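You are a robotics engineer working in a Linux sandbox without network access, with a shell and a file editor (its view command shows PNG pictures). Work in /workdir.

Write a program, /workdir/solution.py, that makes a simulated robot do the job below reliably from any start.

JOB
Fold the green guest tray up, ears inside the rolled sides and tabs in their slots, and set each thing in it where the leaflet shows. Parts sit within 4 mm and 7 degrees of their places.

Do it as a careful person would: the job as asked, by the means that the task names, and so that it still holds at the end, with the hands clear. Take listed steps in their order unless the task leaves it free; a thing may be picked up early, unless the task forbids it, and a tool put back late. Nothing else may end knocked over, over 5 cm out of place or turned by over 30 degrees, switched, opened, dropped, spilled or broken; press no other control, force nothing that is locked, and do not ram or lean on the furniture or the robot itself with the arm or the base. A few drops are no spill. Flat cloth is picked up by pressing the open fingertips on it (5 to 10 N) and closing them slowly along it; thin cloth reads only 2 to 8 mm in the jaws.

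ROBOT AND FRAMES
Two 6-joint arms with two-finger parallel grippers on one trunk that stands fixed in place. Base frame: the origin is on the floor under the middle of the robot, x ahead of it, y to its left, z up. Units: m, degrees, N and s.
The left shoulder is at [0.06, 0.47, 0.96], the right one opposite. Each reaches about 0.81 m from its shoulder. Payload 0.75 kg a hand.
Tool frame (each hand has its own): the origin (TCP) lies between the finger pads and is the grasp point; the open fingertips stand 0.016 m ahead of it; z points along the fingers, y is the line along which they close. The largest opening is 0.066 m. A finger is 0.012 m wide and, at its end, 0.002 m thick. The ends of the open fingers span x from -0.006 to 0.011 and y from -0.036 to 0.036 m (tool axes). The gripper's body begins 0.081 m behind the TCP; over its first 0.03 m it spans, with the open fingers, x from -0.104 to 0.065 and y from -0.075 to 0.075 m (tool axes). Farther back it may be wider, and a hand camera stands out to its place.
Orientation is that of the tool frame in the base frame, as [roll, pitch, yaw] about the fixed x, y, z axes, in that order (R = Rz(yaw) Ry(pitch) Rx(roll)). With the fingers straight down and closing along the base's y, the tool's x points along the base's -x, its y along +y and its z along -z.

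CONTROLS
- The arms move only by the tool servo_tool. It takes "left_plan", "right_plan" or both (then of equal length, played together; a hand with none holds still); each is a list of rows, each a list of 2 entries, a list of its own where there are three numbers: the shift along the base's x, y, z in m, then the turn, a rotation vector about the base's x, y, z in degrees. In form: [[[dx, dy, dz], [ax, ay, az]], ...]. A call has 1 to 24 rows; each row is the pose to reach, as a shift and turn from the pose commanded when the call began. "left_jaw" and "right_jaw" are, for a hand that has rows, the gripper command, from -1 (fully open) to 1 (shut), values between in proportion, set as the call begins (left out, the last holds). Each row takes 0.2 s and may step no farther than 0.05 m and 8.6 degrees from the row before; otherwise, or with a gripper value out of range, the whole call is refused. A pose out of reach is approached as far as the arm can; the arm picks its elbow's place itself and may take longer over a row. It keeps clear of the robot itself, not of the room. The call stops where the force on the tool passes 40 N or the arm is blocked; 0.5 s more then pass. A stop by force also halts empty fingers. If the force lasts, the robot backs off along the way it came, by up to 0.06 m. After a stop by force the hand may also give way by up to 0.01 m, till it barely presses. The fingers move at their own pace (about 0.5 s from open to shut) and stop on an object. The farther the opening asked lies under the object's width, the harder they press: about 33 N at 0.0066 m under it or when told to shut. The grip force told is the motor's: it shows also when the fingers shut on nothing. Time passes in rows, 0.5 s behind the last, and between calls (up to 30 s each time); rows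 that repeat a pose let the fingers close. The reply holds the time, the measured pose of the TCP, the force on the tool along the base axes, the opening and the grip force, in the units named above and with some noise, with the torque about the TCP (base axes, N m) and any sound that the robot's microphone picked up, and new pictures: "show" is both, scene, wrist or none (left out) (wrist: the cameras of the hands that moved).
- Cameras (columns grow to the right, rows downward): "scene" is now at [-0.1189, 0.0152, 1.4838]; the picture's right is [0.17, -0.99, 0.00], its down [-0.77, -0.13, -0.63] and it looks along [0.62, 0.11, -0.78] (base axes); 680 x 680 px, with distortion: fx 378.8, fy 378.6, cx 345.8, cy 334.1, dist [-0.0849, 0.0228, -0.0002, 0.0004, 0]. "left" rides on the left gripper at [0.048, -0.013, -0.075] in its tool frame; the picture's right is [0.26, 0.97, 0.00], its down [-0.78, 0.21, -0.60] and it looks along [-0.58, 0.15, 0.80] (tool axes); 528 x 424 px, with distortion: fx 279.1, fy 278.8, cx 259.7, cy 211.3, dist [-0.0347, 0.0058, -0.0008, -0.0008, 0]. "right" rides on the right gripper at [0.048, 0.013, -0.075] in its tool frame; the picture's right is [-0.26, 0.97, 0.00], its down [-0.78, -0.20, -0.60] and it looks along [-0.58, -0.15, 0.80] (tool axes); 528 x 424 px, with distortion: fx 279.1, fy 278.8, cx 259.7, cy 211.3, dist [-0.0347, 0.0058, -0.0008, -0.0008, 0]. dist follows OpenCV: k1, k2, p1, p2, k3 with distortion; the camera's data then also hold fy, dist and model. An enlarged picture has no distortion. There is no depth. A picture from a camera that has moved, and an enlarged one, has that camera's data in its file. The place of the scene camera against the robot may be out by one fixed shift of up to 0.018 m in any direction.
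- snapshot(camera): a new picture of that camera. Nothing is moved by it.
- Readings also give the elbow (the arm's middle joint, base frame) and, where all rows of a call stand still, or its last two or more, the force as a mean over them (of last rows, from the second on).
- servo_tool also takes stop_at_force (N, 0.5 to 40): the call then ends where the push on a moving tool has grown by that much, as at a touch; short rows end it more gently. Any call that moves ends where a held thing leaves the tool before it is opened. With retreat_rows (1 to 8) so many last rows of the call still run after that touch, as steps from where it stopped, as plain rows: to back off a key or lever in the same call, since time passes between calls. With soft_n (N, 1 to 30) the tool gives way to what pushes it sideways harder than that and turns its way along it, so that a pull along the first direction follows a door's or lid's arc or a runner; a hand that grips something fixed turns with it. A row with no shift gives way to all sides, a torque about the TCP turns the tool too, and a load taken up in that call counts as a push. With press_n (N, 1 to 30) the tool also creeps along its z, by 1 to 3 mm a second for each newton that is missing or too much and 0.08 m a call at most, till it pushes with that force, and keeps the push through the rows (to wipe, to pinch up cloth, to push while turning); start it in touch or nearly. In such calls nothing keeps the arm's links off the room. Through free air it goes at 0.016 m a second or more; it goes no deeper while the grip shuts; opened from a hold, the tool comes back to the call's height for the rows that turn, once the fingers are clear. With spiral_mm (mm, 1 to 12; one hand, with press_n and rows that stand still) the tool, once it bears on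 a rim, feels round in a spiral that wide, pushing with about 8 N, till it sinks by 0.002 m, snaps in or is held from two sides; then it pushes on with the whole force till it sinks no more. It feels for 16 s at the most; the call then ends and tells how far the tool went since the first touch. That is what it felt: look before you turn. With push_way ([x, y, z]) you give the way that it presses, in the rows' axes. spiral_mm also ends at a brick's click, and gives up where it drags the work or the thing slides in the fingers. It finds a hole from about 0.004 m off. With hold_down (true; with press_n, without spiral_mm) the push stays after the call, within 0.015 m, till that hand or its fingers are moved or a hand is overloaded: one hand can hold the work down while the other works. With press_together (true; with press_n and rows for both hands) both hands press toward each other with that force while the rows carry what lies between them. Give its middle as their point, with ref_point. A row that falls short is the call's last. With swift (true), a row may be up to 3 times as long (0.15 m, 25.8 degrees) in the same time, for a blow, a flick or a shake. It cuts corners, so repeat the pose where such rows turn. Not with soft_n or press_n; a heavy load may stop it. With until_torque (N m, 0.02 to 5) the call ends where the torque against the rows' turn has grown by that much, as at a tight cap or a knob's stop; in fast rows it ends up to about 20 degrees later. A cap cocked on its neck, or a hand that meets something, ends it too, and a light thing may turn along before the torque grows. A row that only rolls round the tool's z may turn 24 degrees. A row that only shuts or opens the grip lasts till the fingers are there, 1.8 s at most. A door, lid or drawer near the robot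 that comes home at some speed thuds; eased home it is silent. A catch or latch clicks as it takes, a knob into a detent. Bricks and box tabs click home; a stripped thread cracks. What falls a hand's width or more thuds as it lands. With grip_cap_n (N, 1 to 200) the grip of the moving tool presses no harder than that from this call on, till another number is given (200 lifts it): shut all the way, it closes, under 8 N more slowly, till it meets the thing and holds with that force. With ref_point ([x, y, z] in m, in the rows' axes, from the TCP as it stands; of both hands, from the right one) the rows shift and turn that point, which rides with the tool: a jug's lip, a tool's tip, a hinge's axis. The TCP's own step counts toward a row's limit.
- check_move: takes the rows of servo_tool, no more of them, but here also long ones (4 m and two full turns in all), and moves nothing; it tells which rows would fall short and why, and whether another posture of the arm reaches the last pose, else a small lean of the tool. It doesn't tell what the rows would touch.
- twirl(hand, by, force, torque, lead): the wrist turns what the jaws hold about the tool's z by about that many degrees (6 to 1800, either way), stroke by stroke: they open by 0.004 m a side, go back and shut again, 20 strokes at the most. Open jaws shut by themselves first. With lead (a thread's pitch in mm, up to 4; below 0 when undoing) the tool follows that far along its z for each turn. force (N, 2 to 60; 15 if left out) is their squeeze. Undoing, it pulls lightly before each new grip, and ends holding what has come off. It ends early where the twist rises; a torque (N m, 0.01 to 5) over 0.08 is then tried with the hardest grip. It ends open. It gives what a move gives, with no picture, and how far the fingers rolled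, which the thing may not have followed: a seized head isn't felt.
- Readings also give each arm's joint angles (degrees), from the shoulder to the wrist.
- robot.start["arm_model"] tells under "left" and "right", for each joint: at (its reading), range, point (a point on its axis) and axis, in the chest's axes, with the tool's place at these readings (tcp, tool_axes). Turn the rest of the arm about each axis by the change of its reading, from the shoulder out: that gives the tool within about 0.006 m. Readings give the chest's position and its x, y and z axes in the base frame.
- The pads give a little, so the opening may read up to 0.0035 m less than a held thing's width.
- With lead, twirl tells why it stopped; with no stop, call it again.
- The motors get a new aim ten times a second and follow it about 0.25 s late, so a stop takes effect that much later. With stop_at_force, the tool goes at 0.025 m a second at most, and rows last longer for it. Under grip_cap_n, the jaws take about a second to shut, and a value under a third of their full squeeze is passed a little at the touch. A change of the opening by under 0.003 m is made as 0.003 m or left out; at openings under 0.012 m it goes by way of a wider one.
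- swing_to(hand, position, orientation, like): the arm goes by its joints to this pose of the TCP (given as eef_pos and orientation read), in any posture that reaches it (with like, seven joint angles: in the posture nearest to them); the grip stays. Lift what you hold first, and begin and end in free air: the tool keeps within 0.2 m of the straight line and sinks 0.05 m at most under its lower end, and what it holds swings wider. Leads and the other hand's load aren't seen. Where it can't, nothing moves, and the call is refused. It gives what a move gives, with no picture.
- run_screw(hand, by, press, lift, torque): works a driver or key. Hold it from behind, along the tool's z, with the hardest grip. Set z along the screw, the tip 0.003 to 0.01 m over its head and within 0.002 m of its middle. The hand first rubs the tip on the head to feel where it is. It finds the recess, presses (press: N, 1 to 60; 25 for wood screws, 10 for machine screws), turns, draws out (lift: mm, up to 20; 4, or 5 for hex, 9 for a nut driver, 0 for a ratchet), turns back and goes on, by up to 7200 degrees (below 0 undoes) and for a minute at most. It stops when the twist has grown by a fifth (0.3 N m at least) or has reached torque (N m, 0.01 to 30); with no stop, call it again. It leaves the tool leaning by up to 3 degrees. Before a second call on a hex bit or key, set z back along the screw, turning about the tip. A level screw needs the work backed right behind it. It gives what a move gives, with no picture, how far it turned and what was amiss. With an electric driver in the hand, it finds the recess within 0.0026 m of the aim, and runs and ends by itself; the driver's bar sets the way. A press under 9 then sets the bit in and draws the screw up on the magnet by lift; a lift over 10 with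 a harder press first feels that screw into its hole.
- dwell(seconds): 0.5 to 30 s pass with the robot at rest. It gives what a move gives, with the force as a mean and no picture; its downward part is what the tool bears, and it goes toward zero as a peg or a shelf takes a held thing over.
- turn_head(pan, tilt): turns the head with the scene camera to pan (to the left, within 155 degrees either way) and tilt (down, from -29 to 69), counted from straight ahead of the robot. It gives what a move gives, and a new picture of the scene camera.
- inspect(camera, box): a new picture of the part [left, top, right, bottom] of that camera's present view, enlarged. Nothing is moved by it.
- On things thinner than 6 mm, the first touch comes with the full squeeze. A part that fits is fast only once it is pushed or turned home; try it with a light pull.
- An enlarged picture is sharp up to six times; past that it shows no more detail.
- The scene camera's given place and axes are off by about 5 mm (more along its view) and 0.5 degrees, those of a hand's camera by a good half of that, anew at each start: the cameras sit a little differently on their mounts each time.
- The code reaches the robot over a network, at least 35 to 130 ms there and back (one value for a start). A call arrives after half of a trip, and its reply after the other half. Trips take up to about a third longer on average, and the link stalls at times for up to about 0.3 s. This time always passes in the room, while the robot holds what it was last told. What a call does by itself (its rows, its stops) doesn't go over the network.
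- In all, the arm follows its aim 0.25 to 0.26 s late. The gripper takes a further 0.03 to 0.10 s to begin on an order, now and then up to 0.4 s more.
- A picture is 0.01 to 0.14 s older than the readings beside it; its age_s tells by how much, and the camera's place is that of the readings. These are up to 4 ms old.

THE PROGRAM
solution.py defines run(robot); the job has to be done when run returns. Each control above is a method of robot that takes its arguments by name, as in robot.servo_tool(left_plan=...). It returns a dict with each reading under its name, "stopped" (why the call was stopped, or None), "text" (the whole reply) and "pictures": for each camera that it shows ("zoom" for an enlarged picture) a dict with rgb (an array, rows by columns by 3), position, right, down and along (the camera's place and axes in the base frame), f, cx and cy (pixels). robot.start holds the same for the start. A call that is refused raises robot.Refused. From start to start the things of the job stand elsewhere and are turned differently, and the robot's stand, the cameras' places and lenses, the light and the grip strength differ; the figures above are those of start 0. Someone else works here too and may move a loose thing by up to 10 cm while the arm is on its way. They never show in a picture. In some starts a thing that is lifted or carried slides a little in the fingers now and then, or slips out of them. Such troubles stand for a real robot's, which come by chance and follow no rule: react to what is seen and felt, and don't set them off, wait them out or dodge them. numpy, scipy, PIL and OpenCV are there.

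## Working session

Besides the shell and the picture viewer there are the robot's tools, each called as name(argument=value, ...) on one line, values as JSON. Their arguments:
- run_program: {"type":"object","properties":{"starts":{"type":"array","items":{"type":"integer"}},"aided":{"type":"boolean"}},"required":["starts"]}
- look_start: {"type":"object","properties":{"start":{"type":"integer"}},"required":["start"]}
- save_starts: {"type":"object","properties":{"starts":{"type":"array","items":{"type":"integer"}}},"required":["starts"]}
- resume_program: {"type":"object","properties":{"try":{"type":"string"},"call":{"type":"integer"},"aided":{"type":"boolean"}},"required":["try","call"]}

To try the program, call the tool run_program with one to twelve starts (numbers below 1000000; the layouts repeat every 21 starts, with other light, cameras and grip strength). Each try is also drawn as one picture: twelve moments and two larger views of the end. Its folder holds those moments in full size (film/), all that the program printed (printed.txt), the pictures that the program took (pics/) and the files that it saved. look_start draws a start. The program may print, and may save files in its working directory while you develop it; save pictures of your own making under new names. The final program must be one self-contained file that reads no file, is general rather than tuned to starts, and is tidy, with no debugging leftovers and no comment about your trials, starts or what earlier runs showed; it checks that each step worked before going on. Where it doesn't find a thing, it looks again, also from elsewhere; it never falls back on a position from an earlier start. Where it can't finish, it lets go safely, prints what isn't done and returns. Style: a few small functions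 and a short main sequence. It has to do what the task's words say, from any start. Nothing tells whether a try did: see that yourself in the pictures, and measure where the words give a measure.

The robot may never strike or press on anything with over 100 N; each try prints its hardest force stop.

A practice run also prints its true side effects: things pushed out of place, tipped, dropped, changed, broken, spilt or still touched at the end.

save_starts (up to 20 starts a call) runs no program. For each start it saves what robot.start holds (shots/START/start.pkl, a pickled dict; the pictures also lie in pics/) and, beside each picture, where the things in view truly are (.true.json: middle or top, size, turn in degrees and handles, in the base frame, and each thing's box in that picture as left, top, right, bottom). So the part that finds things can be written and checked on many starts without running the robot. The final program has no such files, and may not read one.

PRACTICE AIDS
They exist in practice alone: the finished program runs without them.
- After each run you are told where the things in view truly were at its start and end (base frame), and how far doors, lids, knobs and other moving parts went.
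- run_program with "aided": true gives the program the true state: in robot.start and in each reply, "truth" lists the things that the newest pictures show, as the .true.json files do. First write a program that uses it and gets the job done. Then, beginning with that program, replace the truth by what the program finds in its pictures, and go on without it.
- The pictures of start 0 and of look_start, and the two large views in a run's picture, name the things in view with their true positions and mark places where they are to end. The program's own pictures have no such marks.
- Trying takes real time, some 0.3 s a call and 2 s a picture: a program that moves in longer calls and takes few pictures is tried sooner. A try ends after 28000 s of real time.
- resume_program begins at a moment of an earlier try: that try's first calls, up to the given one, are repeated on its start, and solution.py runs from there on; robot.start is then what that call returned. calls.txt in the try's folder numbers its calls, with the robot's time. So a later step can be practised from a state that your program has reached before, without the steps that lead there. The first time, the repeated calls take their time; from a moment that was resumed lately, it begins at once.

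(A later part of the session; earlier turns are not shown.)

run_program(starts=[31,40,44,45,47,48,50,55,57,59], aided=true)

```text
start 31: the program ran to its end; ended at 1282 s after 553 calls; force stops 0; side effects: none; picture: runs/071_start31/film.png
truly, at the start (base frame, m): green guest tray middle [0.485, 0.009, 0.741], turned -66.0 degrees; mouthwash middle [0.537, -0.22, 0.776], turned 176.0 degrees; hand lotion middle [0.71, 0.264, 0.776], turned -88.0 degrees; guest soap middle [0.623, 0.284, 0.751], turned 167.0 degrees; cotton pad box middle [0.427, -0.216, 0.752], turned 108.0 degrees; lip balm tin middle [0.548, 0.26, 0.75], turned -78.0 degrees; green guest tray right front ear middle [0.468, -0.138, 0.741], turned to 0.0 degrees (shut 90.0, open 0.0); green guest tray front wall middle [0.415, -0.023, 0.741], turned to -0.0 degrees (shut 90.0, open 0.0); green guest tray left front ear middle [0.365, 0.095, 0.741], turned to -0.0 degrees (shut 90.0, open 0.0); green guest tray left inner wall middle [0.415, 0.167, 0.741], turned to -0.0 degrees (shut 90.0, open 0.0); green guest tray left wall top middle [0.424, 0.146, 0.741], turned to -0.0 degrees (shut 90.0, open 0.0); green guest tray left outer wall middle [0.434, 0.125, 0.741], turned to 0.0 degrees (shut 90.0, open 0.0); green guest tray right outer wall middle [0.537, -0.107, 0.741], turned to 0.0 degrees (shut 90.0, open 0.0); green guest tray right wall top middle [0.546, -0.129, 0.741], turned to -0.0 degrees (shut 90.0, open 0.0); green guest tray right inner wall middle [0.555, -0.15, 0.741], turned to -0.0 degrees (shut 90.0, open 0.0); green guest tray left back ear middle [0.503, 0.156, 0.741], turned to 0.0 degrees (shut 90.0, open 0.0)
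truly, at the end (base frame, m): green guest tray middle [0.429, 0.02, 0.741], turned -89.0 degrees; mouthwash middle [0.456, 0.076, 0.778], turned -32.0 degrees; hand lotion middle [0.457, 0.02, 0.778], turned -89.0 degrees; guest soap middle [0.404, 0.061, 0.753], turned 92.0 degrees; cotton pad box middle [0.404, -0.024, 0.754], turned 92.0 degrees; lip balm tin middle [0.456, -0.035, 0.752], turned 28.0 degrees; small flush button middle [0.422, 0.442, 0.761], turned -90.0 degrees; large flush button middle [0.422, 0.515, 0.761], turned -90.0 degrees; small trim ring middle [0.422, 0.369, 0.754], turned -90.0 degrees; cover plate middle [0.546, 0.431, 0.767], turned -90.0 degrees; back plate middle [0.522, 0.665, 0.769], turned -90.0 degrees; flush plate board middle [0.552, 0.655, 0.749], turned -90.0 degrees; green guest tray left wall top middle [0.427, 0.124, 0.783], turned to 89.4 degrees (shut 90.0, open 0.0); flush plate leaflet middle [0.684, 0.595, 0.897], turned -90.0 degrees; green guest tray left outer wall middle [0.427, 0.126, 0.762], turned to 89.4 degrees (shut 90.0, open 0.0); green guest tray left inner wall middle [0.427, 0.121, 0.762], turned to 90.5 degrees (shut 90.0, open 0.0)
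truly, parts that move: green guest tray right front ear turns from 90 (shut) to 0 (open) degrees: 0 at the start, -51.7 to 165.1 on the way, 89.5 at the end; green guest tray front wall turns from 90 (shut) to 0 (open) degrees: -0 at the start, -0 to 154.9 on the way, 89.7 at the end; green guest tray left front ear turns from 90 (shut) to 0 (open) degrees: -0 at the start, -51.7 to 162.7 on the way, 89.5 at the end; green guest tray left inner wall turns from 90 (shut) to 0 (open) degrees: -0 at the start, -0 to 107.2 on the way, 90.5 at the end; green guest tray left wall top turns from 90 (shut) to 0 (open) degrees: -0 at the start, -0 to 101.2 on the way, 89.4 at the end; green guest tray left outer wall turns from 90 (shut) to 0 (open) degrees: 0 at the start, 0 to 89.7 on the way, 89.4 at the end; green guest tray right outer wall turns from 90 (shut) to 0 (open) degrees: 0 at the start, 0 to 89.9 on the way, 89.4 at the end; green guest tray right wall top turns from 90 (shut) to 0 (open) degrees: -0 at the start, -0 to 101.2 on the way, 89.2 at the end

start 40: the program ran to its end; ended at 1524 s after 619 calls; force stops 0; side effects: none; picture: runs/071_start40/film.png
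truly, at the start (base frame, m): green guest tray middle [0.448, -0.127, 0.741], turned -87.0 degrees; mouthwash middle [0.637, -0.348, 0.776], turned -114.0 degrees; hand lotion middle [0.636, 0.172, 0.776], turned -46.0 degrees; guest soap middle [0.356, 0.155, 0.751], turned 94.0 degrees; cotton pad box middle [0.43, -0.36, 0.752], turned 4.0 degrees; lip balm tin middle [0.46, 0.163, 0.75], turned 5.0 degrees; green guest tray left front ear middle [0.367, -0.004, 0.741], turned to -0.0 degrees (shut 90.0, open 0.0); green guest tray right front ear middle [0.379, -0.258, 0.741], turned to 0.0 degrees (shut 90.0, open 0.0); green guest tray left inner wall middle [0.441, 0.046, 0.741], turned to -0.0 degrees (shut 90.0, open 0.0); green guest tray left wall top middle [0.442, 0.023, 0.741], turned to -0.0 degrees (shut 90.0, open 0.0); green guest tray left outer wall middle [0.443, -0.001, 0.741], turned to 0.0 degrees (shut 90.0, open 0.0); green guest tray right inner wall middle [0.456, -0.3, 0.741], turned to -0.0 degrees (shut 90.0, open 0.0); green guest tray right wall top middle [0.455, -0.278, 0.741], turned to -0.0 degrees (shut 90.0, open 0.0); green guest tray right outer wall middle [0.454, -0.254, 0.741], turned to 0.0 degrees (shut 90.0, open 0.0); green guest tray left back ear middle [0.518, 0.003, 0.741], turned to 0.0 degrees (shut 90.0, open 0.0); green guest tray front wall middle [0.371, -0.131, 0.741], turned to -0.0 degrees (shut 90.0, open 0.0)
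truly, at the end (base frame, m): green guest tray middle [0.389, -0.078, 0.741], turned -91.0 degrees; mouthwash middle [0.417, -0.022, 0.778], turned -145.0 degrees; hand lotion middle [0.416, -0.078, 0.778], turned -47.0 degrees; guest soap middle [0.362, -0.035, 0.753], turned 90.0 degrees; cotton pad box middle [0.364, -0.118, 0.754], turned 89.0 degrees; lip balm tin middle [0.415, -0.134, 0.752], turned -40.0 degrees; large flush button middle [0.372, 0.415, 0.761], turned -90.0 degrees; small flush button middle [0.372, 0.342, 0.761], turned -90.0 degrees; cover plate middle [0.496, 0.331, 0.767], turned -90.0 degrees; small trim ring middle [0.372, 0.269, 0.754], turned -90.0 degrees; back plate middle [0.472, 0.565, 0.769], turned -90.0 degrees; flush plate board middle [0.502, 0.555, 0.749], turned -90.0 degrees; flush plate leaflet middle [0.634, 0.495, 0.897], turned -90.0 degrees; green guest tray right wall top middle [0.388, -0.182, 0.783], turned to 89.3 degrees (shut 90.0, open 0.0); green guest tray right outer wall middle [0.388, -0.184, 0.762], turned to 89.4 degrees (shut 90.0, open 0.0); green guest tray right inner wall middle [0.388, -0.179, 0.762], turned to 91.1 degrees (shut 90.0, open 0.0)
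truly, parts that move: green guest tray left front ear turns from 90 (shut) to 0 (open) degrees: -0 at the start, -25.6 to 163 on the way, 89.5 at the end; green guest tray right front ear turns from 90 (shut) to 0 (open) degrees: 0 at the start, -25.6 to 165.5 on the way, 89.5 at the end; green guest tray left inner wall turns from 90 (shut) to 0 (open) degrees: -0 at the start, -0 to 107.2 on the way, 89.1 at the end; green guest tray left wall top turns from 90 (shut) to 0 (open) degrees: -0 at the start, -0 to 101.8 on the way, 90.5 at the end; green guest tray left outer wall turns from 90 (shut) to 0 (open) degrees: 0 at the start, 0 to 89.8 on the way, 89.3 at the end; green guest tray right inner wall turns from 90 (shut) to 0 (open) degrees: -0 at the start, -0 to 106.1 on the way, 91.1 at the end; green guest tray right wall top turns from 90 (shut) to 0 (open) degrees: -0 at the start, -0 to 101.9 on the way, 89.3 at the end; green guest tray right outer wall turns from 90 (shut) to 0 (open) degrees: 0 at the start, 0 to 89.8 on the way, 89.4 at the end

start 44: the program ran to its end; ended at 1389 s after 564 calls; force stops 0; side effects: none; picture: runs/071_start44/film.png
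truly, at the start (base frame, m): green guest tray middle [0.465, -0.042, 0.741], turned -83.0 degrees; mouthwash middle [0.572, -0.307, 0.776], turned 107.0 degrees; hand lotion middle [0.568, 0.231, 0.776], turned -153.0 degrees; guest soap middle [0.426, 0.232, 0.751], turned 4.0 degrees; cotton pad box middle [0.477, -0.285, 0.752], turned 148.0 degrees; lip balm tin middle [0.505, 0.22, 0.75], turned -16.0 degrees; green guest tray left front ear middle [0.374, 0.075, 0.741], turned to -0.0 degrees (shut 90.0, open 0.0); green guest tray front wall middle [0.388, -0.052, 0.741], turned to -0.0 degrees (shut 90.0, open 0.0); green guest tray right front ear middle [0.406, -0.178, 0.741], turned to 0.0 degrees (shut 90.0, open 0.0); green guest tray left inner wall middle [0.443, 0.13, 0.741], turned to -0.0 degrees (shut 90.0, open 0.0); green guest tray left wall top middle [0.446, 0.107, 0.741], turned to -0.0 degrees (shut 90.0, open 0.0); green guest tray left outer wall middle [0.449, 0.084, 0.741], turned to 0.0 degrees (shut 90.0, open 0.0); green guest tray right outer wall middle [0.481, -0.168, 0.741], turned to 0.0 degrees (shut 90.0, open 0.0); small trim ring middle [0.422, 0.319, 0.754], turned -90.0 degrees; green guest tray right wall top middle [0.484, -0.191, 0.741], turned to -0.0 degrees (shut 90.0, open 0.0); green guest tray right inner wall middle [0.487, -0.214, 0.741], turned to -0.0 degrees (shut 90.0, open 0.0)
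truly, at the end (base frame, m): green guest tray middle [0.416, 0.002, 0.741], turned -90.0 degrees; mouthwash middle [0.444, 0.056, 0.778], turned -102.0 degrees; hand lotion middle [0.443, 0.003, 0.778], turned -62.0 degrees; guest soap middle [0.39, 0.045, 0.753], turned 91.0 degrees; cotton pad box middle [0.39, -0.041, 0.754], turned 90.0 degrees; lip balm tin middle [0.443, -0.053, 0.752], turned -45.0 degrees; large flush button middle [0.422, 0.465, 0.761], turned -90.0 degrees; small flush button middle [0.422, 0.392, 0.761], turned -90.0 degrees; small trim ring middle [0.422, 0.319, 0.754], turned -90.0 degrees; cover plate middle [0.546, 0.381, 0.767], turned -90.0 degrees; back plate middle [0.522, 0.615, 0.769], turned -90.0 degrees; flush plate board middle [0.552, 0.605, 0.749], turned -90.0 degrees; flush plate leaflet middle [0.684, 0.545, 0.897], turned -90.0 degrees; green guest tray left wall top middle [0.416, 0.106, 0.783], turned to 89.6 degrees (shut 90.0, open 0.0); green guest tray left front ear middle [0.384, 0.106, 0.761], turned to 89.5 degrees (shut 90.0, open 0.0); green guest tray right wall top middle [0.416, -0.101, 0.783], turned to 91.5 degrees (shut 90.0, open 0.0)
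truly, parts that move: green guest tray left front ear turns from 90 (shut) to 0 (open) degrees: -0 at the start, -26.7 to 164.9 on the way, 89.5 at the end; green guest tray front wall turns from 90 (shut) to 0 (open) degrees: -0 at the start, -0 to 148.2 on the way, 89.4 at the end; green guest tray right front ear turns from 90 (shut) to 0 (open) degrees: 0 at the start, -26.7 to 164.4 on the way, 89.5 at the end; green guest tray left inner wall turns from 90 (shut) to 0 (open) degrees: -0 at the start, -0 to 104.9 on the way, 90.2 at the end; green guest tray left wall top turns from 90 (shut) to 0 (open) degrees: -0 at the start, -0 to 101.6 on the way, 89.6 at the end; green guest tray left outer wall turns from 90 (shut) to 0 (open) degrees: 0 at the start, -0.1 to 89.6 on the way, 89.4 at the end; green guest tray right outer wall turns from 90 (shut) to 0 (open) degrees: 0 at the start, 0 to 89.7 on the way, 89.4 at the end; green guest tray right wall top turns from 90 (shut) to 0 (open) degrees: -0 at the start, -0 to 101.3 on the way, 91.5 at the end

start 45: the program ran to its end; ended at 1374 s after 602 calls; force stops 0; side effects: none; picture: runs/071_start45/film.png
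truly, at the start (base frame, m): green guest tray middle [0.468, 0.07, 0.741], turned -94.0 degrees; mouthwash middle [0.406, -0.169, 0.776], turned -83.0 degrees; hand lotion middle [0.38, 0.304, 0.776], turned -148.0 degrees; guest soap middle [0.435, 0.32, 0.751], turned -90.0 degrees; cotton pad box middle [0.636, -0.182, 0.752], turned 111.0 degrees; lip balm tin middle [0.547, 0.316, 0.75], turned -134.0 degrees; green guest tray left inner wall middle [0.48, 0.243, 0.741], turned to -0.0 degrees (shut 90.0, open 0.0); green guest tray left wall top middle [0.478, 0.22, 0.741], turned to -0.0 degrees (shut 90.0, open 0.0); green guest tray left outer wall middle [0.477, 0.196, 0.741], turned to 0.0 degrees (shut 90.0, open 0.0); green guest tray left front ear middle [0.402, 0.202, 0.741], turned to -0.0 degrees (shut 90.0, open 0.0); small trim ring middle [0.422, 0.419, 0.754], turned -90.0 degrees; green guest tray left back ear middle [0.552, 0.192, 0.741], turned to 0.0 degrees (shut 90.0, open 0.0); cover plate middle [0.546, 0.481, 0.767], turned -90.0 degrees; guest tray leaflet middle [0.675, 0.097, 0.888], turned -86.0 degrees; small flush button middle [0.422, 0.492, 0.761], turned -90.0 degrees; green guest tray right front ear middle [0.385, -0.052, 0.741], turned to 0.0 degrees (shut 90.0, open 0.0)
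truly, at the end (base frame, m): green guest tray middle [0.417, -0.002, 0.741], turned -86.0 degrees; mouthwash middle [0.441, 0.053, 0.778], turned -69.0 degrees; hand lotion middle [0.447, -0.001, 0.778], turned -24.0 degrees; guest soap middle [0.389, 0.038, 0.753], turned -86.0 degrees; cotton pad box middle [0.395, -0.046, 0.754], turned 94.0 degrees; lip balm tin middle [0.447, -0.057, 0.752], turned -175.0 degrees; small flush button middle [0.422, 0.492, 0.761], turned -90.0 degrees; small trim ring middle [0.422, 0.419, 0.754], turned -90.0 degrees; large flush button middle [0.422, 0.565, 0.761], turned -90.0 degrees; cover plate middle [0.546, 0.481, 0.767], turned -90.0 degrees; back plate middle [0.522, 0.715, 0.769], turned -90.0 degrees; green guest tray right wall top middle [0.424, -0.106, 0.783], turned to 89.6 degrees (shut 90.0, open 0.0); flush plate board middle [0.552, 0.705, 0.749], turned -90.0 degrees; green guest tray right front ear middle [0.392, -0.107, 0.761], turned to 89.5 degrees (shut 90.0, open 0.0); green guest tray left wall top middle [0.411, 0.102, 0.783], turned to 89.3 degrees (shut 90.0, open 0.0); green guest tray right outer wall middle [0.424, -0.108, 0.762], turned to 89.4 degrees (shut 90.0, open 0.0)
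truly, parts that move: green guest tray left inner wall turns from 90 (shut) to 0 (open) degrees: -0 at the start, -0 to 107.8 on the way, 90.5 at the end; green guest tray left wall top turns from 90 (shut) to 0 (open) degrees: -0 at the start, -0 to 101 on the way, 89.3 at the end; green guest tray left outer wall turns from 90 (shut) to 0 (open) degrees: 0 at the start, 0 to 89.8 on the way, 89.4 at the end; green guest tray left front ear turns from 90 (shut) to 0 (open) degrees: -0 at the start, -22.1 to 161.9 on the way, 89.5 at the end; green guest tray left back ear turns from 90 (shut) to 0 (open) degrees: 0 at the start, -21.4 to 167.8 on the way, 89.5 at the end; green guest tray right front ear turns from 90 (shut) to 0 (open) degrees: 0 at the start, -22.1 to 165.6 on the way, 89.5 at the end; green guest tray right inner wall turns from 90 (shut) to 0 (open) degrees: -0 at the start, -0 to 106.3 on the way, 90.8 at the end; green guest tray right wall top turns from 90 (shut) to 0 (open) degrees: -0 at the start, -0 to 100.6 on the way, 89.6 at the end

start 47: the program ran to its end; ended at 1462 s after 633 calls; force stops 0; side effects: none; picture: runs/071_start47/film.png
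truly, at the start (base frame, m): green guest tray middle [0.437, -0.02, 0.741], turned -96.0 degrees; mouthwash middle [0.483, -0.284, 0.776], turned -2.0 degrees; hand lotion middle [0.592, 0.191, 0.776], turned -15.0 degrees; guest soap middle [0.354, 0.185, 0.751], turned 102.0 degrees; cotton pad box middle [0.395, -0.269, 0.752], turned -104.0 degrees; lip balm tin middle [0.437, 0.229, 0.75], turned -98.0 degrees; green guest tray left front ear middle [0.375, 0.114, 0.741], turned to -0.0 degrees (shut 90.0, open 0.0); green guest tray front wall middle [0.36, -0.012, 0.741], turned to -0.0 degrees (shut 90.0, open 0.0); green guest tray left outer wall middle [0.45, 0.106, 0.741], turned to 0.0 degrees (shut 90.0, open 0.0); green guest tray left wall top middle [0.452, 0.13, 0.741], turned to -0.0 degrees (shut 90.0, open 0.0); green guest tray right front ear middle [0.349, -0.139, 0.741], turned to 0.0 degrees (shut 90.0, open 0.0); green guest tray left inner wall middle [0.455, 0.152, 0.741], turned to -0.0 degrees (shut 90.0, open 0.0); green guest tray right wall top middle [0.422, -0.169, 0.741], turned to -0.0 degrees (shut 90.0, open 0.0); green guest tray right inner wall middle [0.42, -0.192, 0.741], turned to -0.0 degrees (shut 90.0, open 0.0); green guest tray right outer wall middle [0.424, -0.146, 0.741], turned to 0.0 degrees (shut 90.0, open 0.0); green guest tray left back ear middle [0.525, 0.099, 0.741], turned to 0.0 degrees (shut 90.0, open 0.0)
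truly, at the end (base frame, m): green guest tray middle [0.389, -0.026, 0.741], turned -91.0 degrees; mouthwash middle [0.415, 0.029, 0.778], turned 117.0 degrees; hand lotion middle [0.415, -0.026, 0.778], turned -46.0 degrees; guest soap middle [0.363, 0.016, 0.753], turned 88.0 degrees; cotton pad box middle [0.361, -0.066, 0.754], turned -91.0 degrees; lip balm tin middle [0.411, -0.08, 0.752], turned -145.0 degrees; large flush button middle [0.372, 0.465, 0.761], turned -90.0 degrees; small flush button middle [0.372, 0.392, 0.761], turned -90.0 degrees; small trim ring middle [0.372, 0.319, 0.754], turned -90.0 degrees; cover plate middle [0.496, 0.381, 0.767], turned -90.0 degrees; back plate middle [0.472, 0.615, 0.769], turned -90.0 degrees; flush plate board middle [0.502, 0.605, 0.749], turned -90.0 degrees; flush plate leaflet middle [0.634, 0.545, 0.897], turned -90.0 degrees; green guest tray right wall top middle [0.387, -0.129, 0.783], turned to 89.3 degrees (shut 90.0, open 0.0); green guest tray right front ear middle [0.355, -0.129, 0.761], turned to 89.5 degrees (shut 90.0, open 0.0); green guest tray right outer wall middle [0.387, -0.132, 0.762], turned to 89.4 degrees (shut 90.0, open 0.0)
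truly, parts that move: green guest tray left front ear turns from 90 (shut) to 0 (open) degrees: -0 at the start, -23.5 to 161 on the way, 89.5 at the end; green guest tray front wall turns from 90 (shut) to 0 (open) degrees: -0 at the start, -0 to 147.1 on the way, 89.4 at the end; green guest tray left outer wall turns from 90 (shut) to 0 (open) degrees: 0 at the start, 0 to 90 on the way, 89.4 at the end; green guest tray left wall top turns from 90 (shut) to 0 (open) degrees: -0 at the start, -0 to 101.5 on the way, 89 at the end; green guest tray right front ear turns from 90 (shut) to 0 (open) degrees: 0 at the start, -23.5 to 163.9 on the way, 89.5 at the end; green guest tray left inner wall turns from 90 (shut) to 0 (open) degrees: -0 at the start, -0 to 107.8 on the way, 90.9 at the end; green guest tray right wall top turns from 90 (shut) to 0 (open) degrees: -0 at the start, -0 to 102.7 on the way, 89.3 at the end; green guest tray right inner wall turns from 90 (shut) to 0 (open) degrees: -0 at the start, -0 to 107.4 on the way, 91.1 at the end

start 48: the program ran to its end; ended at 1386 s after 556 calls; force stops 0; side effects: none; picture: runs/071_start48/film.png
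truly, at the start (base frame, m): green guest tray middle [0.401, -0.031, 0.741], turned -100.0 degrees; mouthwash middle [0.418, -0.287, 0.776], turned 80.0 degrees; hand lotion middle [0.544, 0.204, 0.776], turned 80.0 degrees; guest soap middle [0.332, 0.22, 0.751], turned -89.0 degrees; cotton pad box middle [0.313, -0.269, 0.752], turned 47.0 degrees; lip balm tin middle [0.272, 0.233, 0.75], turned 176.0 degrees; green guest tray left front ear middle [0.348, 0.107, 0.741], turned to -0.0 degrees (shut 90.0, open 0.0); green guest tray left outer wall middle [0.423, 0.094, 0.741], turned to 0.0 degrees (shut 90.0, open 0.0); green guest tray left wall top middle [0.427, 0.117, 0.741], turned to -0.0 degrees (shut 90.0, open 0.0); green guest tray right front ear middle [0.305, -0.144, 0.741], turned to 0.0 degrees (shut 90.0, open 0.0); green guest tray left inner wall middle [0.43, 0.139, 0.741], turned to -0.0 degrees (shut 90.0, open 0.0); green guest tray front wall middle [0.325, -0.018, 0.741], turned to -0.0 degrees (shut 90.0, open 0.0); green guest tray right outer wall middle [0.379, -0.156, 0.741], turned to 0.0 degrees (shut 90.0, open 0.0); green guest tray right wall top middle [0.376, -0.179, 0.741], turned to -0.0 degrees (shut 90.0, open 0.0); green guest tray right inner wall middle [0.372, -0.202, 0.741], turned to -0.0 degrees (shut 90.0, open 0.0); green guest tray left back ear middle [0.497, 0.081, 0.741], turned to 0.0 degrees (shut 90.0, open 0.0)
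truly, at the end (base frame, m): green guest tray middle [0.359, -0.01, 0.741], turned -91.0 degrees; mouthwash middle [0.388, 0.045, 0.778], turned -117.0 degrees; hand lotion middle [0.386, -0.01, 0.778], turned 109.0 degrees; guest soap middle [0.334, 0.033, 0.753], turned -90.0 degrees; cotton pad box middle [0.334, -0.053, 0.754], turned 90.0 degrees; lip balm tin middle [0.385, -0.065, 0.752], turned -20.0 degrees; large flush button middle [0.322, 0.465, 0.761], turned -90.0 degrees; small flush button middle [0.322, 0.392, 0.761], turned -90.0 degrees; cover plate middle [0.446, 0.381, 0.767], turned -90.0 degrees; small trim ring middle [0.322, 0.319, 0.754], turned -90.0 degrees; back plate middle [0.422, 0.615, 0.769], turned -90.0 degrees; flush plate leaflet middle [0.584, 0.545, 0.897], turned -90.0 degrees; flush plate board middle [0.452, 0.605, 0.749], turned -90.0 degrees; green guest tray right wall top middle [0.358, -0.114, 0.783], turned to 89.2 degrees (shut 90.0, open 0.0); green guest tray right outer wall middle [0.358, -0.116, 0.762], turned to 89.4 degrees (shut 90.0, open 0.0); green guest tray right inner wall middle [0.358, -0.111, 0.763], turned to 91.1 degrees (shut 90.0, open 0.0)
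truly, parts that move: green guest tray left front ear turns from 90 (shut) to 0 (open) degrees: -0 at the start, -35.4 to 163.9 on the way, 89.5 at the end; green guest tray left outer wall turns from 90 (shut) to 0 (open) degrees: 0 at the start, -0.1 to 89.8 on the way, 89.4 at the end; green guest tray left wall top turns from 90 (shut) to 0 (open) degrees: -0 at the start, -0 to 101.3 on the way, 88.6 at the end; green guest tray right front ear turns from 90 (shut) to 0 (open) degrees: 0 at the start, -35.4 to 163.2 on the way, 89.5 at the end; green guest tray left inner wall turns from 90 (shut) to 0 (open) degrees: -0 at the start, -0 to 110 on the way, 91.2 at the end; green guest tray front wall turns from 90 (shut) to 0 (open) degrees: -0 at the start, -0 to 151.1 on the way, 90.2 at the end; green guest tray right outer wall turns from 90 (shut) to 0 (open) degrees: 0 at the start, 0 to 89.7 on the way, 89.4 at the end; green guest tray right wall top turns from 90 (shut) to 0 (open) degrees: -0 at the start, -0 to 102.1 on the way, 89.2 at the end

start 50: the program ran to its end; ended at 1335 s after 556 calls; force stops 0; side effects: none; picture: runs/071_start50/film.png
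truly, at the start (base frame, m): green guest tray middle [0.411, -0.006, 0.741], turned -105.0 degrees; mouthwash middle [0.482, -0.292, 0.776], turned -102.0 degrees; hand lotion middle [0.624, 0.232, 0.776], turned -54.0 degrees; guest soap middle [0.386, 0.23, 0.751], turned -101.0 degrees; cotton pad box middle [0.369, -0.282, 0.752], turned 68.0 degrees; lip balm tin middle [0.47, 0.21, 0.75], turned -83.0 degrees; green guest tray right front ear middle [0.306, -0.109, 0.741], turned to 0.0 degrees (shut 90.0, open 0.0); green guest tray front wall middle [0.337, 0.014, 0.741], turned to -0.0 degrees (shut 90.0, open 0.0); green guest tray left front ear middle [0.371, 0.137, 0.741], turned to -0.0 degrees (shut 90.0, open 0.0); green guest tray right outer wall middle [0.379, -0.129, 0.741], turned to 0.0 degrees (shut 90.0, open 0.0); green guest tray right wall top middle [0.373, -0.151, 0.741], turned to -0.0 degrees (shut 90.0, open 0.0); green guest tray right inner wall middle [0.367, -0.173, 0.741], turned to -0.0 degrees (shut 90.0, open 0.0); green guest tray left outer wall middle [0.444, 0.117, 0.741], turned to 0.0 degrees (shut 90.0, open 0.0); green guest tray left wall top middle [0.45, 0.139, 0.741], turned to -0.0 degrees (shut 90.0, open 0.0); green guest tray right back ear middle [0.452, -0.148, 0.741], turned to 0.0 degrees (shut 90.0, open 0.0); green guest tray left inner wall middle [0.456, 0.162, 0.741], turned to -0.0 degrees (shut 90.0, open 0.0)
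truly, at the end (base frame, m): green guest tray middle [0.395, -0.011, 0.741], turned -92.0 degrees; mouthwash middle [0.426, 0.042, 0.778], turned 27.0 degrees; hand lotion middle [0.424, -0.013, 0.778], turned -27.0 degrees; guest soap middle [0.37, 0.033, 0.753], turned -93.0 degrees; cotton pad box middle [0.368, -0.051, 0.754], turned 88.0 degrees; lip balm tin middle [0.418, -0.065, 0.752], turned -118.0 degrees; large flush button middle [0.372, 0.465, 0.761], turned -90.0 degrees; small flush button middle [0.372, 0.392, 0.761], turned -90.0 degrees; small trim ring middle [0.372, 0.319, 0.754], turned -90.0 degrees; cover plate middle [0.496, 0.381, 0.767], turned -90.0 degrees; back plate middle [0.472, 0.615, 0.769], turned -90.0 degrees; flush plate board middle [0.502, 0.605, 0.749], turned -90.0 degrees; flush plate leaflet middle [0.634, 0.545, 0.897], turned -90.0 degrees; green guest tray right wall top middle [0.391, -0.115, 0.783], turned to 89.8 degrees (shut 90.0, open 0.0); green guest tray right outer wall middle [0.391, -0.117, 0.762], turned to 89.4 degrees (shut 90.0, open 0.0); green guest tray right front ear middle [0.359, -0.113, 0.761], turned to 89.5 degrees (shut 90.0, open 0.0)
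truly, parts that move: green guest tray right front ear turns from 90 (shut) to 0 (open) degrees: 0 at the start, -35 to 165.3 on the way, 89.5 at the end; green guest tray front wall turns from 90 (shut) to 0 (open) degrees: -0 at the start, -0 to 151 on the way, 90 at the end; green guest tray left front ear turns from 90 (shut) to 0 (open) degrees: -0 at the start, -35 to 162.4 on the way, 89.5 at the end; green guest tray right outer wall turns from 90 (shut) to 0 (open) degrees: 0 at the start, 0 to 90 on the way, 89.4 at the end; green guest tray right wall top turns from 90 (shut) to 0 (open) degrees: -0 at the start, -0 to 102 on the way, 89.8 at the end; green guest tray right inner wall turns from 90 (shut) to 0 (open) degrees: -0 at the start, -0 to 108.2 on the way, 90.6 at the end; green guest tray left outer wall turns from 90 (shut) to 0 (open) degrees: 0 at the start, 0 to 89.8 on the way, 89.4 at the end; green guest tray left wall top turns from 90 (shut) to 0 (open) degrees: -0 at the start, -0 to 101.3 on the way, 89.7 at the end

start 55: the program ran to its end; ended at 186 s after 85 calls; force stops 0; side effects: none; picture: runs/071_start55/film.png
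truly, at the start (base frame, m): green guest tray middle [0.446, 0.026, 0.741], turned 92.0 degrees; mouthwash middle [0.431, -0.191, 0.776], turned -98.0 degrees; hand lotion middle [0.634, 0.318, 0.776], turned -47.0 degrees; guest soap middle [0.378, 0.306, 0.751], turned -73.0 degrees; cotton pad box middle [0.346, -0.195, 0.752], turned -174.0 degrees; lip balm tin middle [0.456, 0.304, 0.75], turned -111.0 degrees; green guest tray right inner wall middle [0.44, 0.199, 0.741], turned to -0.0 degrees (shut 90.0, open 0.0); green guest tray right wall top middle [0.441, 0.176, 0.741], turned to -0.0 degrees (shut 90.0, open 0.0); green guest tray right back ear middle [0.366, 0.151, 0.741], turned to 0.0 degrees (shut 90.0, open 0.0); green guest tray right outer wall middle [0.442, 0.153, 0.741], turned to 0.0 degrees (shut 90.0, open 0.0); small trim ring middle [0.372, 0.419, 0.754], turned -90.0 degrees; green guest tray right front ear middle [0.517, 0.156, 0.741], turned to 0.0 degrees (shut 90.0, open 0.0); green guest tray left back ear middle [0.375, -0.104, 0.741], turned to 0.0 degrees (shut 90.0, open 0.0); green guest tray left wall top middle [0.451, -0.124, 0.741], turned to -0.0 degrees (shut 90.0, open 0.0); green guest tray left inner wall middle [0.451, -0.147, 0.741], turned to -0.0 degrees (shut 90.0, open 0.0); green guest tray left outer wall middle [0.45, -0.101, 0.741], turned to 0.0 degrees (shut 90.0, open 0.0)
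truly, at the end (base frame, m): green guest tray middle [0.446, 0.026, 0.741], turned 92.0 degrees; mouthwash middle [0.431, -0.191, 0.776], turned -98.0 degrees; hand lotion middle [0.634, 0.318, 0.776], turned -47.0 degrees; guest soap middle [0.378, 0.306, 0.751], turned -73.0 degrees; cotton pad box middle [0.346, -0.195, 0.752], turned -174.0 degrees; lip balm tin middle [0.456, 0.304, 0.75], turned -111.0 degrees; small flush button middle [0.372, 0.492, 0.761], turned -90.0 degrees; small trim ring middle [0.372, 0.419, 0.754], turned -90.0 degrees; large flush button middle [0.372, 0.565, 0.761], turned -90.0 degrees; cover plate middle [0.496, 0.481, 0.767], turned -90.0 degrees; green guest tray right inner wall middle [0.44, 0.199, 0.741], turned to -0.0 degrees (shut 90.0, open 0.0); green guest tray right wall top middle [0.441, 0.176, 0.741], turned to -0.0 degrees (shut 90.0, open 0.0); back plate middle [0.472, 0.715, 0.769], turned -90.0 degrees; flush plate leaflet middle [0.634, 0.645, 0.897], turned -90.0 degrees; green guest tray right back ear middle [0.366, 0.151, 0.741], turned to 0.0 degrees (shut 90.0, open 0.0); flush plate board middle [0.502, 0.705, 0.749], turned -90.0 degrees
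truly, parts that move: green guest tray right inner wall turns from 90 (shut) to 0 (open) degrees: -0 at the start, -0 to -0 on the way, -0 at the end; green guest tray right wall top turns from 90 (shut) to 0 (open) degrees: -0 at the start, -0 to -0 on the way, -0 at the end; green guest tray right back ear turns from 90 (shut) to 0 (open) degrees: 0 at the start, 0 to 0 on the way, 0 at the end; green guest tray right outer wall turns from 90 (shut) to 0 (open) degrees: 0 at the start, 0 to 0 on the way, 0 at the end; green guest tray right front ear turns from 90 (shut) to 0 (open) degrees: 0 at the start, 0 to 0 on the way, 0 at the end; green guest tray left back ear turns from 90 (shut) to 0 (open) degrees: 0 at the start, 0 to 0 on the way, 0 at the end; green guest tray left wall top turns from 90 (shut) to 0 (open) degrees: -0 at the start, -0 to -0 on the way, -0 at the end; green guest tray left inner wall turns from 90 (shut) to 0 (open) degrees: -0 at the start, -0 to -0 on the way, -0 at the end

start 57: the program ran to its end; ended at 1531 s after 644 calls; force stops 0; side effects: none; picture: runs/071_start57/film.png
truly, at the start (base frame, m): green guest tray middle [0.431, -0.068, 0.741], turned -96.0 degrees; mouthwash middle [0.639, -0.29, 0.776], turned 143.0 degrees; hand lotion middle [0.468, 0.239, 0.776], turned 24.0 degrees; guest soap middle [0.389, 0.218, 0.751], turned -105.0 degrees; cotton pad box middle [0.362, -0.292, 0.752], turned 79.0 degrees; lip balm tin middle [0.608, 0.232, 0.75], turned -20.0 degrees; green guest tray left front ear middle [0.37, 0.067, 0.741], turned to -0.0 degrees (shut 90.0, open 0.0); green guest tray left inner wall middle [0.45, 0.105, 0.741], turned to -0.0 degrees (shut 90.0, open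 0.0); green guest tray left wall top middle [0.447, 0.082, 0.741], turned to -0.0 degrees (shut 90.0, open 0.0); green guest tray left outer wall middle [0.445, 0.059, 0.741], turned to 0.0 degrees (shut 90.0, open 0.0); green guest tray right front ear middle [0.342, -0.186, 0.741], turned to 0.0 degrees (shut 90.0, open 0.0); small trim ring middle [0.372, 0.319, 0.754], turned -90.0 degrees; green guest tray right inner wall middle [0.412, -0.24, 0.741], turned to -0.0 degrees (shut 90.0, open 0.0); green guest tray right wall top middle [0.414, -0.217, 0.741], turned to -0.0 degrees (shut 90.0, open 0.0); green guest tray front wall middle [0.354, -0.059, 0.741], turned to -0.0 degrees (shut 90.0, open 0.0); green guest tray right outer wall middle [0.417, -0.194, 0.741], turned to 0.0 degrees (shut 90.0, open 0.0)
truly, at the end (base frame, m): green guest tray middle [0.384, -0.026, 0.741], turned -91.0 degrees; mouthwash middle [0.413, 0.028, 0.778], turned 112.0 degrees; hand lotion middle [0.412, -0.025, 0.778], turned 143.0 degrees; guest soap middle [0.36, 0.016, 0.753], turned -91.0 degrees; cotton pad box middle [0.356, -0.067, 0.754], turned 89.0 degrees; lip balm tin middle [0.41, -0.081, 0.752], turned -35.0 degrees; large flush button middle [0.372, 0.465, 0.761], turned -90.0 degrees; small flush button middle [0.372, 0.392, 0.761], turned -90.0 degrees; small trim ring middle [0.372, 0.319, 0.754], turned -90.0 degrees; cover plate middle [0.496, 0.381, 0.767], turned -90.0 degrees; back plate middle [0.472, 0.615, 0.769], turned -90.0 degrees; flush plate board middle [0.502, 0.605, 0.749], turned -90.0 degrees; flush plate leaflet middle [0.634, 0.545, 0.897], turned -90.0 degrees; green guest tray right wall top middle [0.383, -0.129, 0.783], turned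 to 89.8 degrees (shut 90.0, open 0.0); green guest tray right front ear middle [0.351, -0.129, 0.761], turned to 89.5 degrees (shut 90.0, open 0.0); green guest tray right outer wall middle [0.383, -0.132, 0.762], turned to 89.4 degrees (shut 90.0, open 0.0)
truly, parts that move: green guest tray left front ear turns from 90 (shut) to 0 (open) degrees: -0 at the start, -22.6 to 163.4 on the way, 89.5 at the end; green guest tray left inner wall turns from 90 (shut) to 0 (open) degrees: -0 at the start, -0 to 109.4 on the way, 90.8 at the end; green guest tray left wall top turns from 90 (shut) to 0 (open) degrees: -0 at the start, -0 to 101 on the way, 89 at the end; green guest tray left outer wall turns from 90 (shut) to 0 (open) degrees: 0 at the start, 0 to 89.9 on the way, 89.4 at the end; green guest tray right front ear turns from 90 (shut) to 0 (open) degrees: 0 at the start, -22.6 to 164.2 on the way, 89.5 at the end; green guest tray right inner wall turns from 90 (shut) to 0 (open) degrees: -0 at the start, -0 to 102.7 on the way, 90.5 at the end; green guest tray right wall top turns from 90 (shut) to 0 (open) degrees: -0 at the start, -0 to 101.2 on the way, 89.8 at the end; green guest tray front wall turns from 90 (shut) to 0 (open) degrees: -0 at the start, -0 to 146.7 on the way, 89.4 at the end

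start 59: the program ran to its end; ended at 1398 s after 577 calls; force stops 0; side effects: none; picture: runs/071_start59/film.png
truly, at the start (base frame, m): green guest tray middle [0.443, 0.068, 0.741], turned -79.0 degrees; mouthwash middle [0.552, -0.153, 0.776], turned -178.0 degrees; hand lotion middle [0.495, 0.374, 0.776], turned -94.0 degrees; guest soap middle [0.349, 0.332, 0.751], turned -75.0 degrees; cotton pad box middle [0.364, -0.118, 0.752], turned 36.0 degrees; lip balm tin middle [0.629, 0.378, 0.75], turned -101.0 degrees; large flush button middle [0.372, 0.615, 0.761], turned -90.0 degrees; back plate middle [0.472, 0.765, 0.769], turned -90.0 degrees; flush plate board middle [0.502, 0.755, 0.749], turned -90.0 degrees; small flush button middle [0.372, 0.542, 0.761], turned -90.0 degrees; green guest tray right front ear middle [0.393, -0.072, 0.741], turned to 0.0 degrees (shut 90.0, open 0.0); green guest tray front wall middle [0.367, 0.053, 0.741], turned to -0.0 degrees (shut 90.0, open 0.0); green guest tray right outer wall middle [0.467, -0.056, 0.741], turned to 0.0 degrees (shut 90.0, open 0.0); green guest tray right wall top middle [0.472, -0.079, 0.741], turned to -0.0 degrees (shut 90.0, open 0.0); green guest tray right inner wall middle [0.476, -0.102, 0.741], turned to -0.0 degrees (shut 90.0, open 0.0); flush plate leaflet middle [0.634, 0.695, 0.897], turned -90.0 degrees
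truly, at the end (base frame, m): green guest tray middle [0.39, 0.089, 0.741], turned -91.0 degrees; mouthwash middle [0.419, 0.144, 0.778], turned -62.0 degrees; hand lotion middle [0.418, 0.088, 0.778], turned -97.0 degrees; guest soap middle [0.366, 0.132, 0.753], turned -91.0 degrees; cotton pad box middle [0.365, 0.047, 0.754], turned 89.0 degrees; lip balm tin middle [0.416, 0.033, 0.752], turned -72.0 degrees; small trim ring middle [0.372, 0.469, 0.754], turned -90.0 degrees; small flush button middle [0.372, 0.542, 0.761], turned -90.0 degrees; large flush button middle [0.372, 0.615, 0.761], turned -90.0 degrees; cover plate middle [0.496, 0.531, 0.767], turned -90.0 degrees; green guest tray left wall top middle [0.392, 0.193, 0.783], turned to 89.3 degrees (shut 90.0, open 0.0); green guest tray left front ear middle [0.36, 0.193, 0.761], turned to 89.5 degrees (shut 90.0, open 0.0); green guest tray left outer wall middle [0.392, 0.195, 0.762], turned to 89.4 degrees (shut 90.0, open 0.0); green guest tray left inner wall middle [0.392, 0.19, 0.763], turned to 90.4 degrees (shut 90.0, open 0.0); flush plate leaflet middle [0.634, 0.695, 0.897], turned -90.0 degrees; back plate middle [0.472, 0.765, 0.769], turned -90.0 degrees
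truly, parts that move: green guest tray right front ear turns from 90 (shut) to 0 (open) degrees: 0 at the start, -27.7 to 160.7 on the way, 89.5 at the end; green guest tray front wall turns from 90 (shut) to 0 (open) degrees: -0 at the start, -0 to 149.2 on the way, 89.9 at the end; green guest tray right outer wall turns from 90 (shut) to 0 (open) degrees: 0 at the start, 0 to 89.9 on the way, 89.4 at the end; green guest tray right wall top turns from 90 (shut) to 0 (open) degrees: -0 at the start, -0 to 101.1 on the way, 89.6 at the end; green guest tray right inner wall turns from 90 (shut) to 0 (open) degrees: -0 at the start, -0 to 105.9 on the way, 90.6 at the end; green guest tray left inner wall turns from 90 (shut) to 0 (open) degrees: -0 at the start, -0 to 107.8 on the way, 90.4 at the end; green guest tray left wall top turns from 90 (shut) to 0 (open) degrees: -0 at the start, -0 to 101.4 on the way, 89.3 at the end; green guest tray left outer wall turns from 90 (shut) to 0 (open) degrees: 0 at the start, 0 to 89.7 on the way, 89.4 at the end
```

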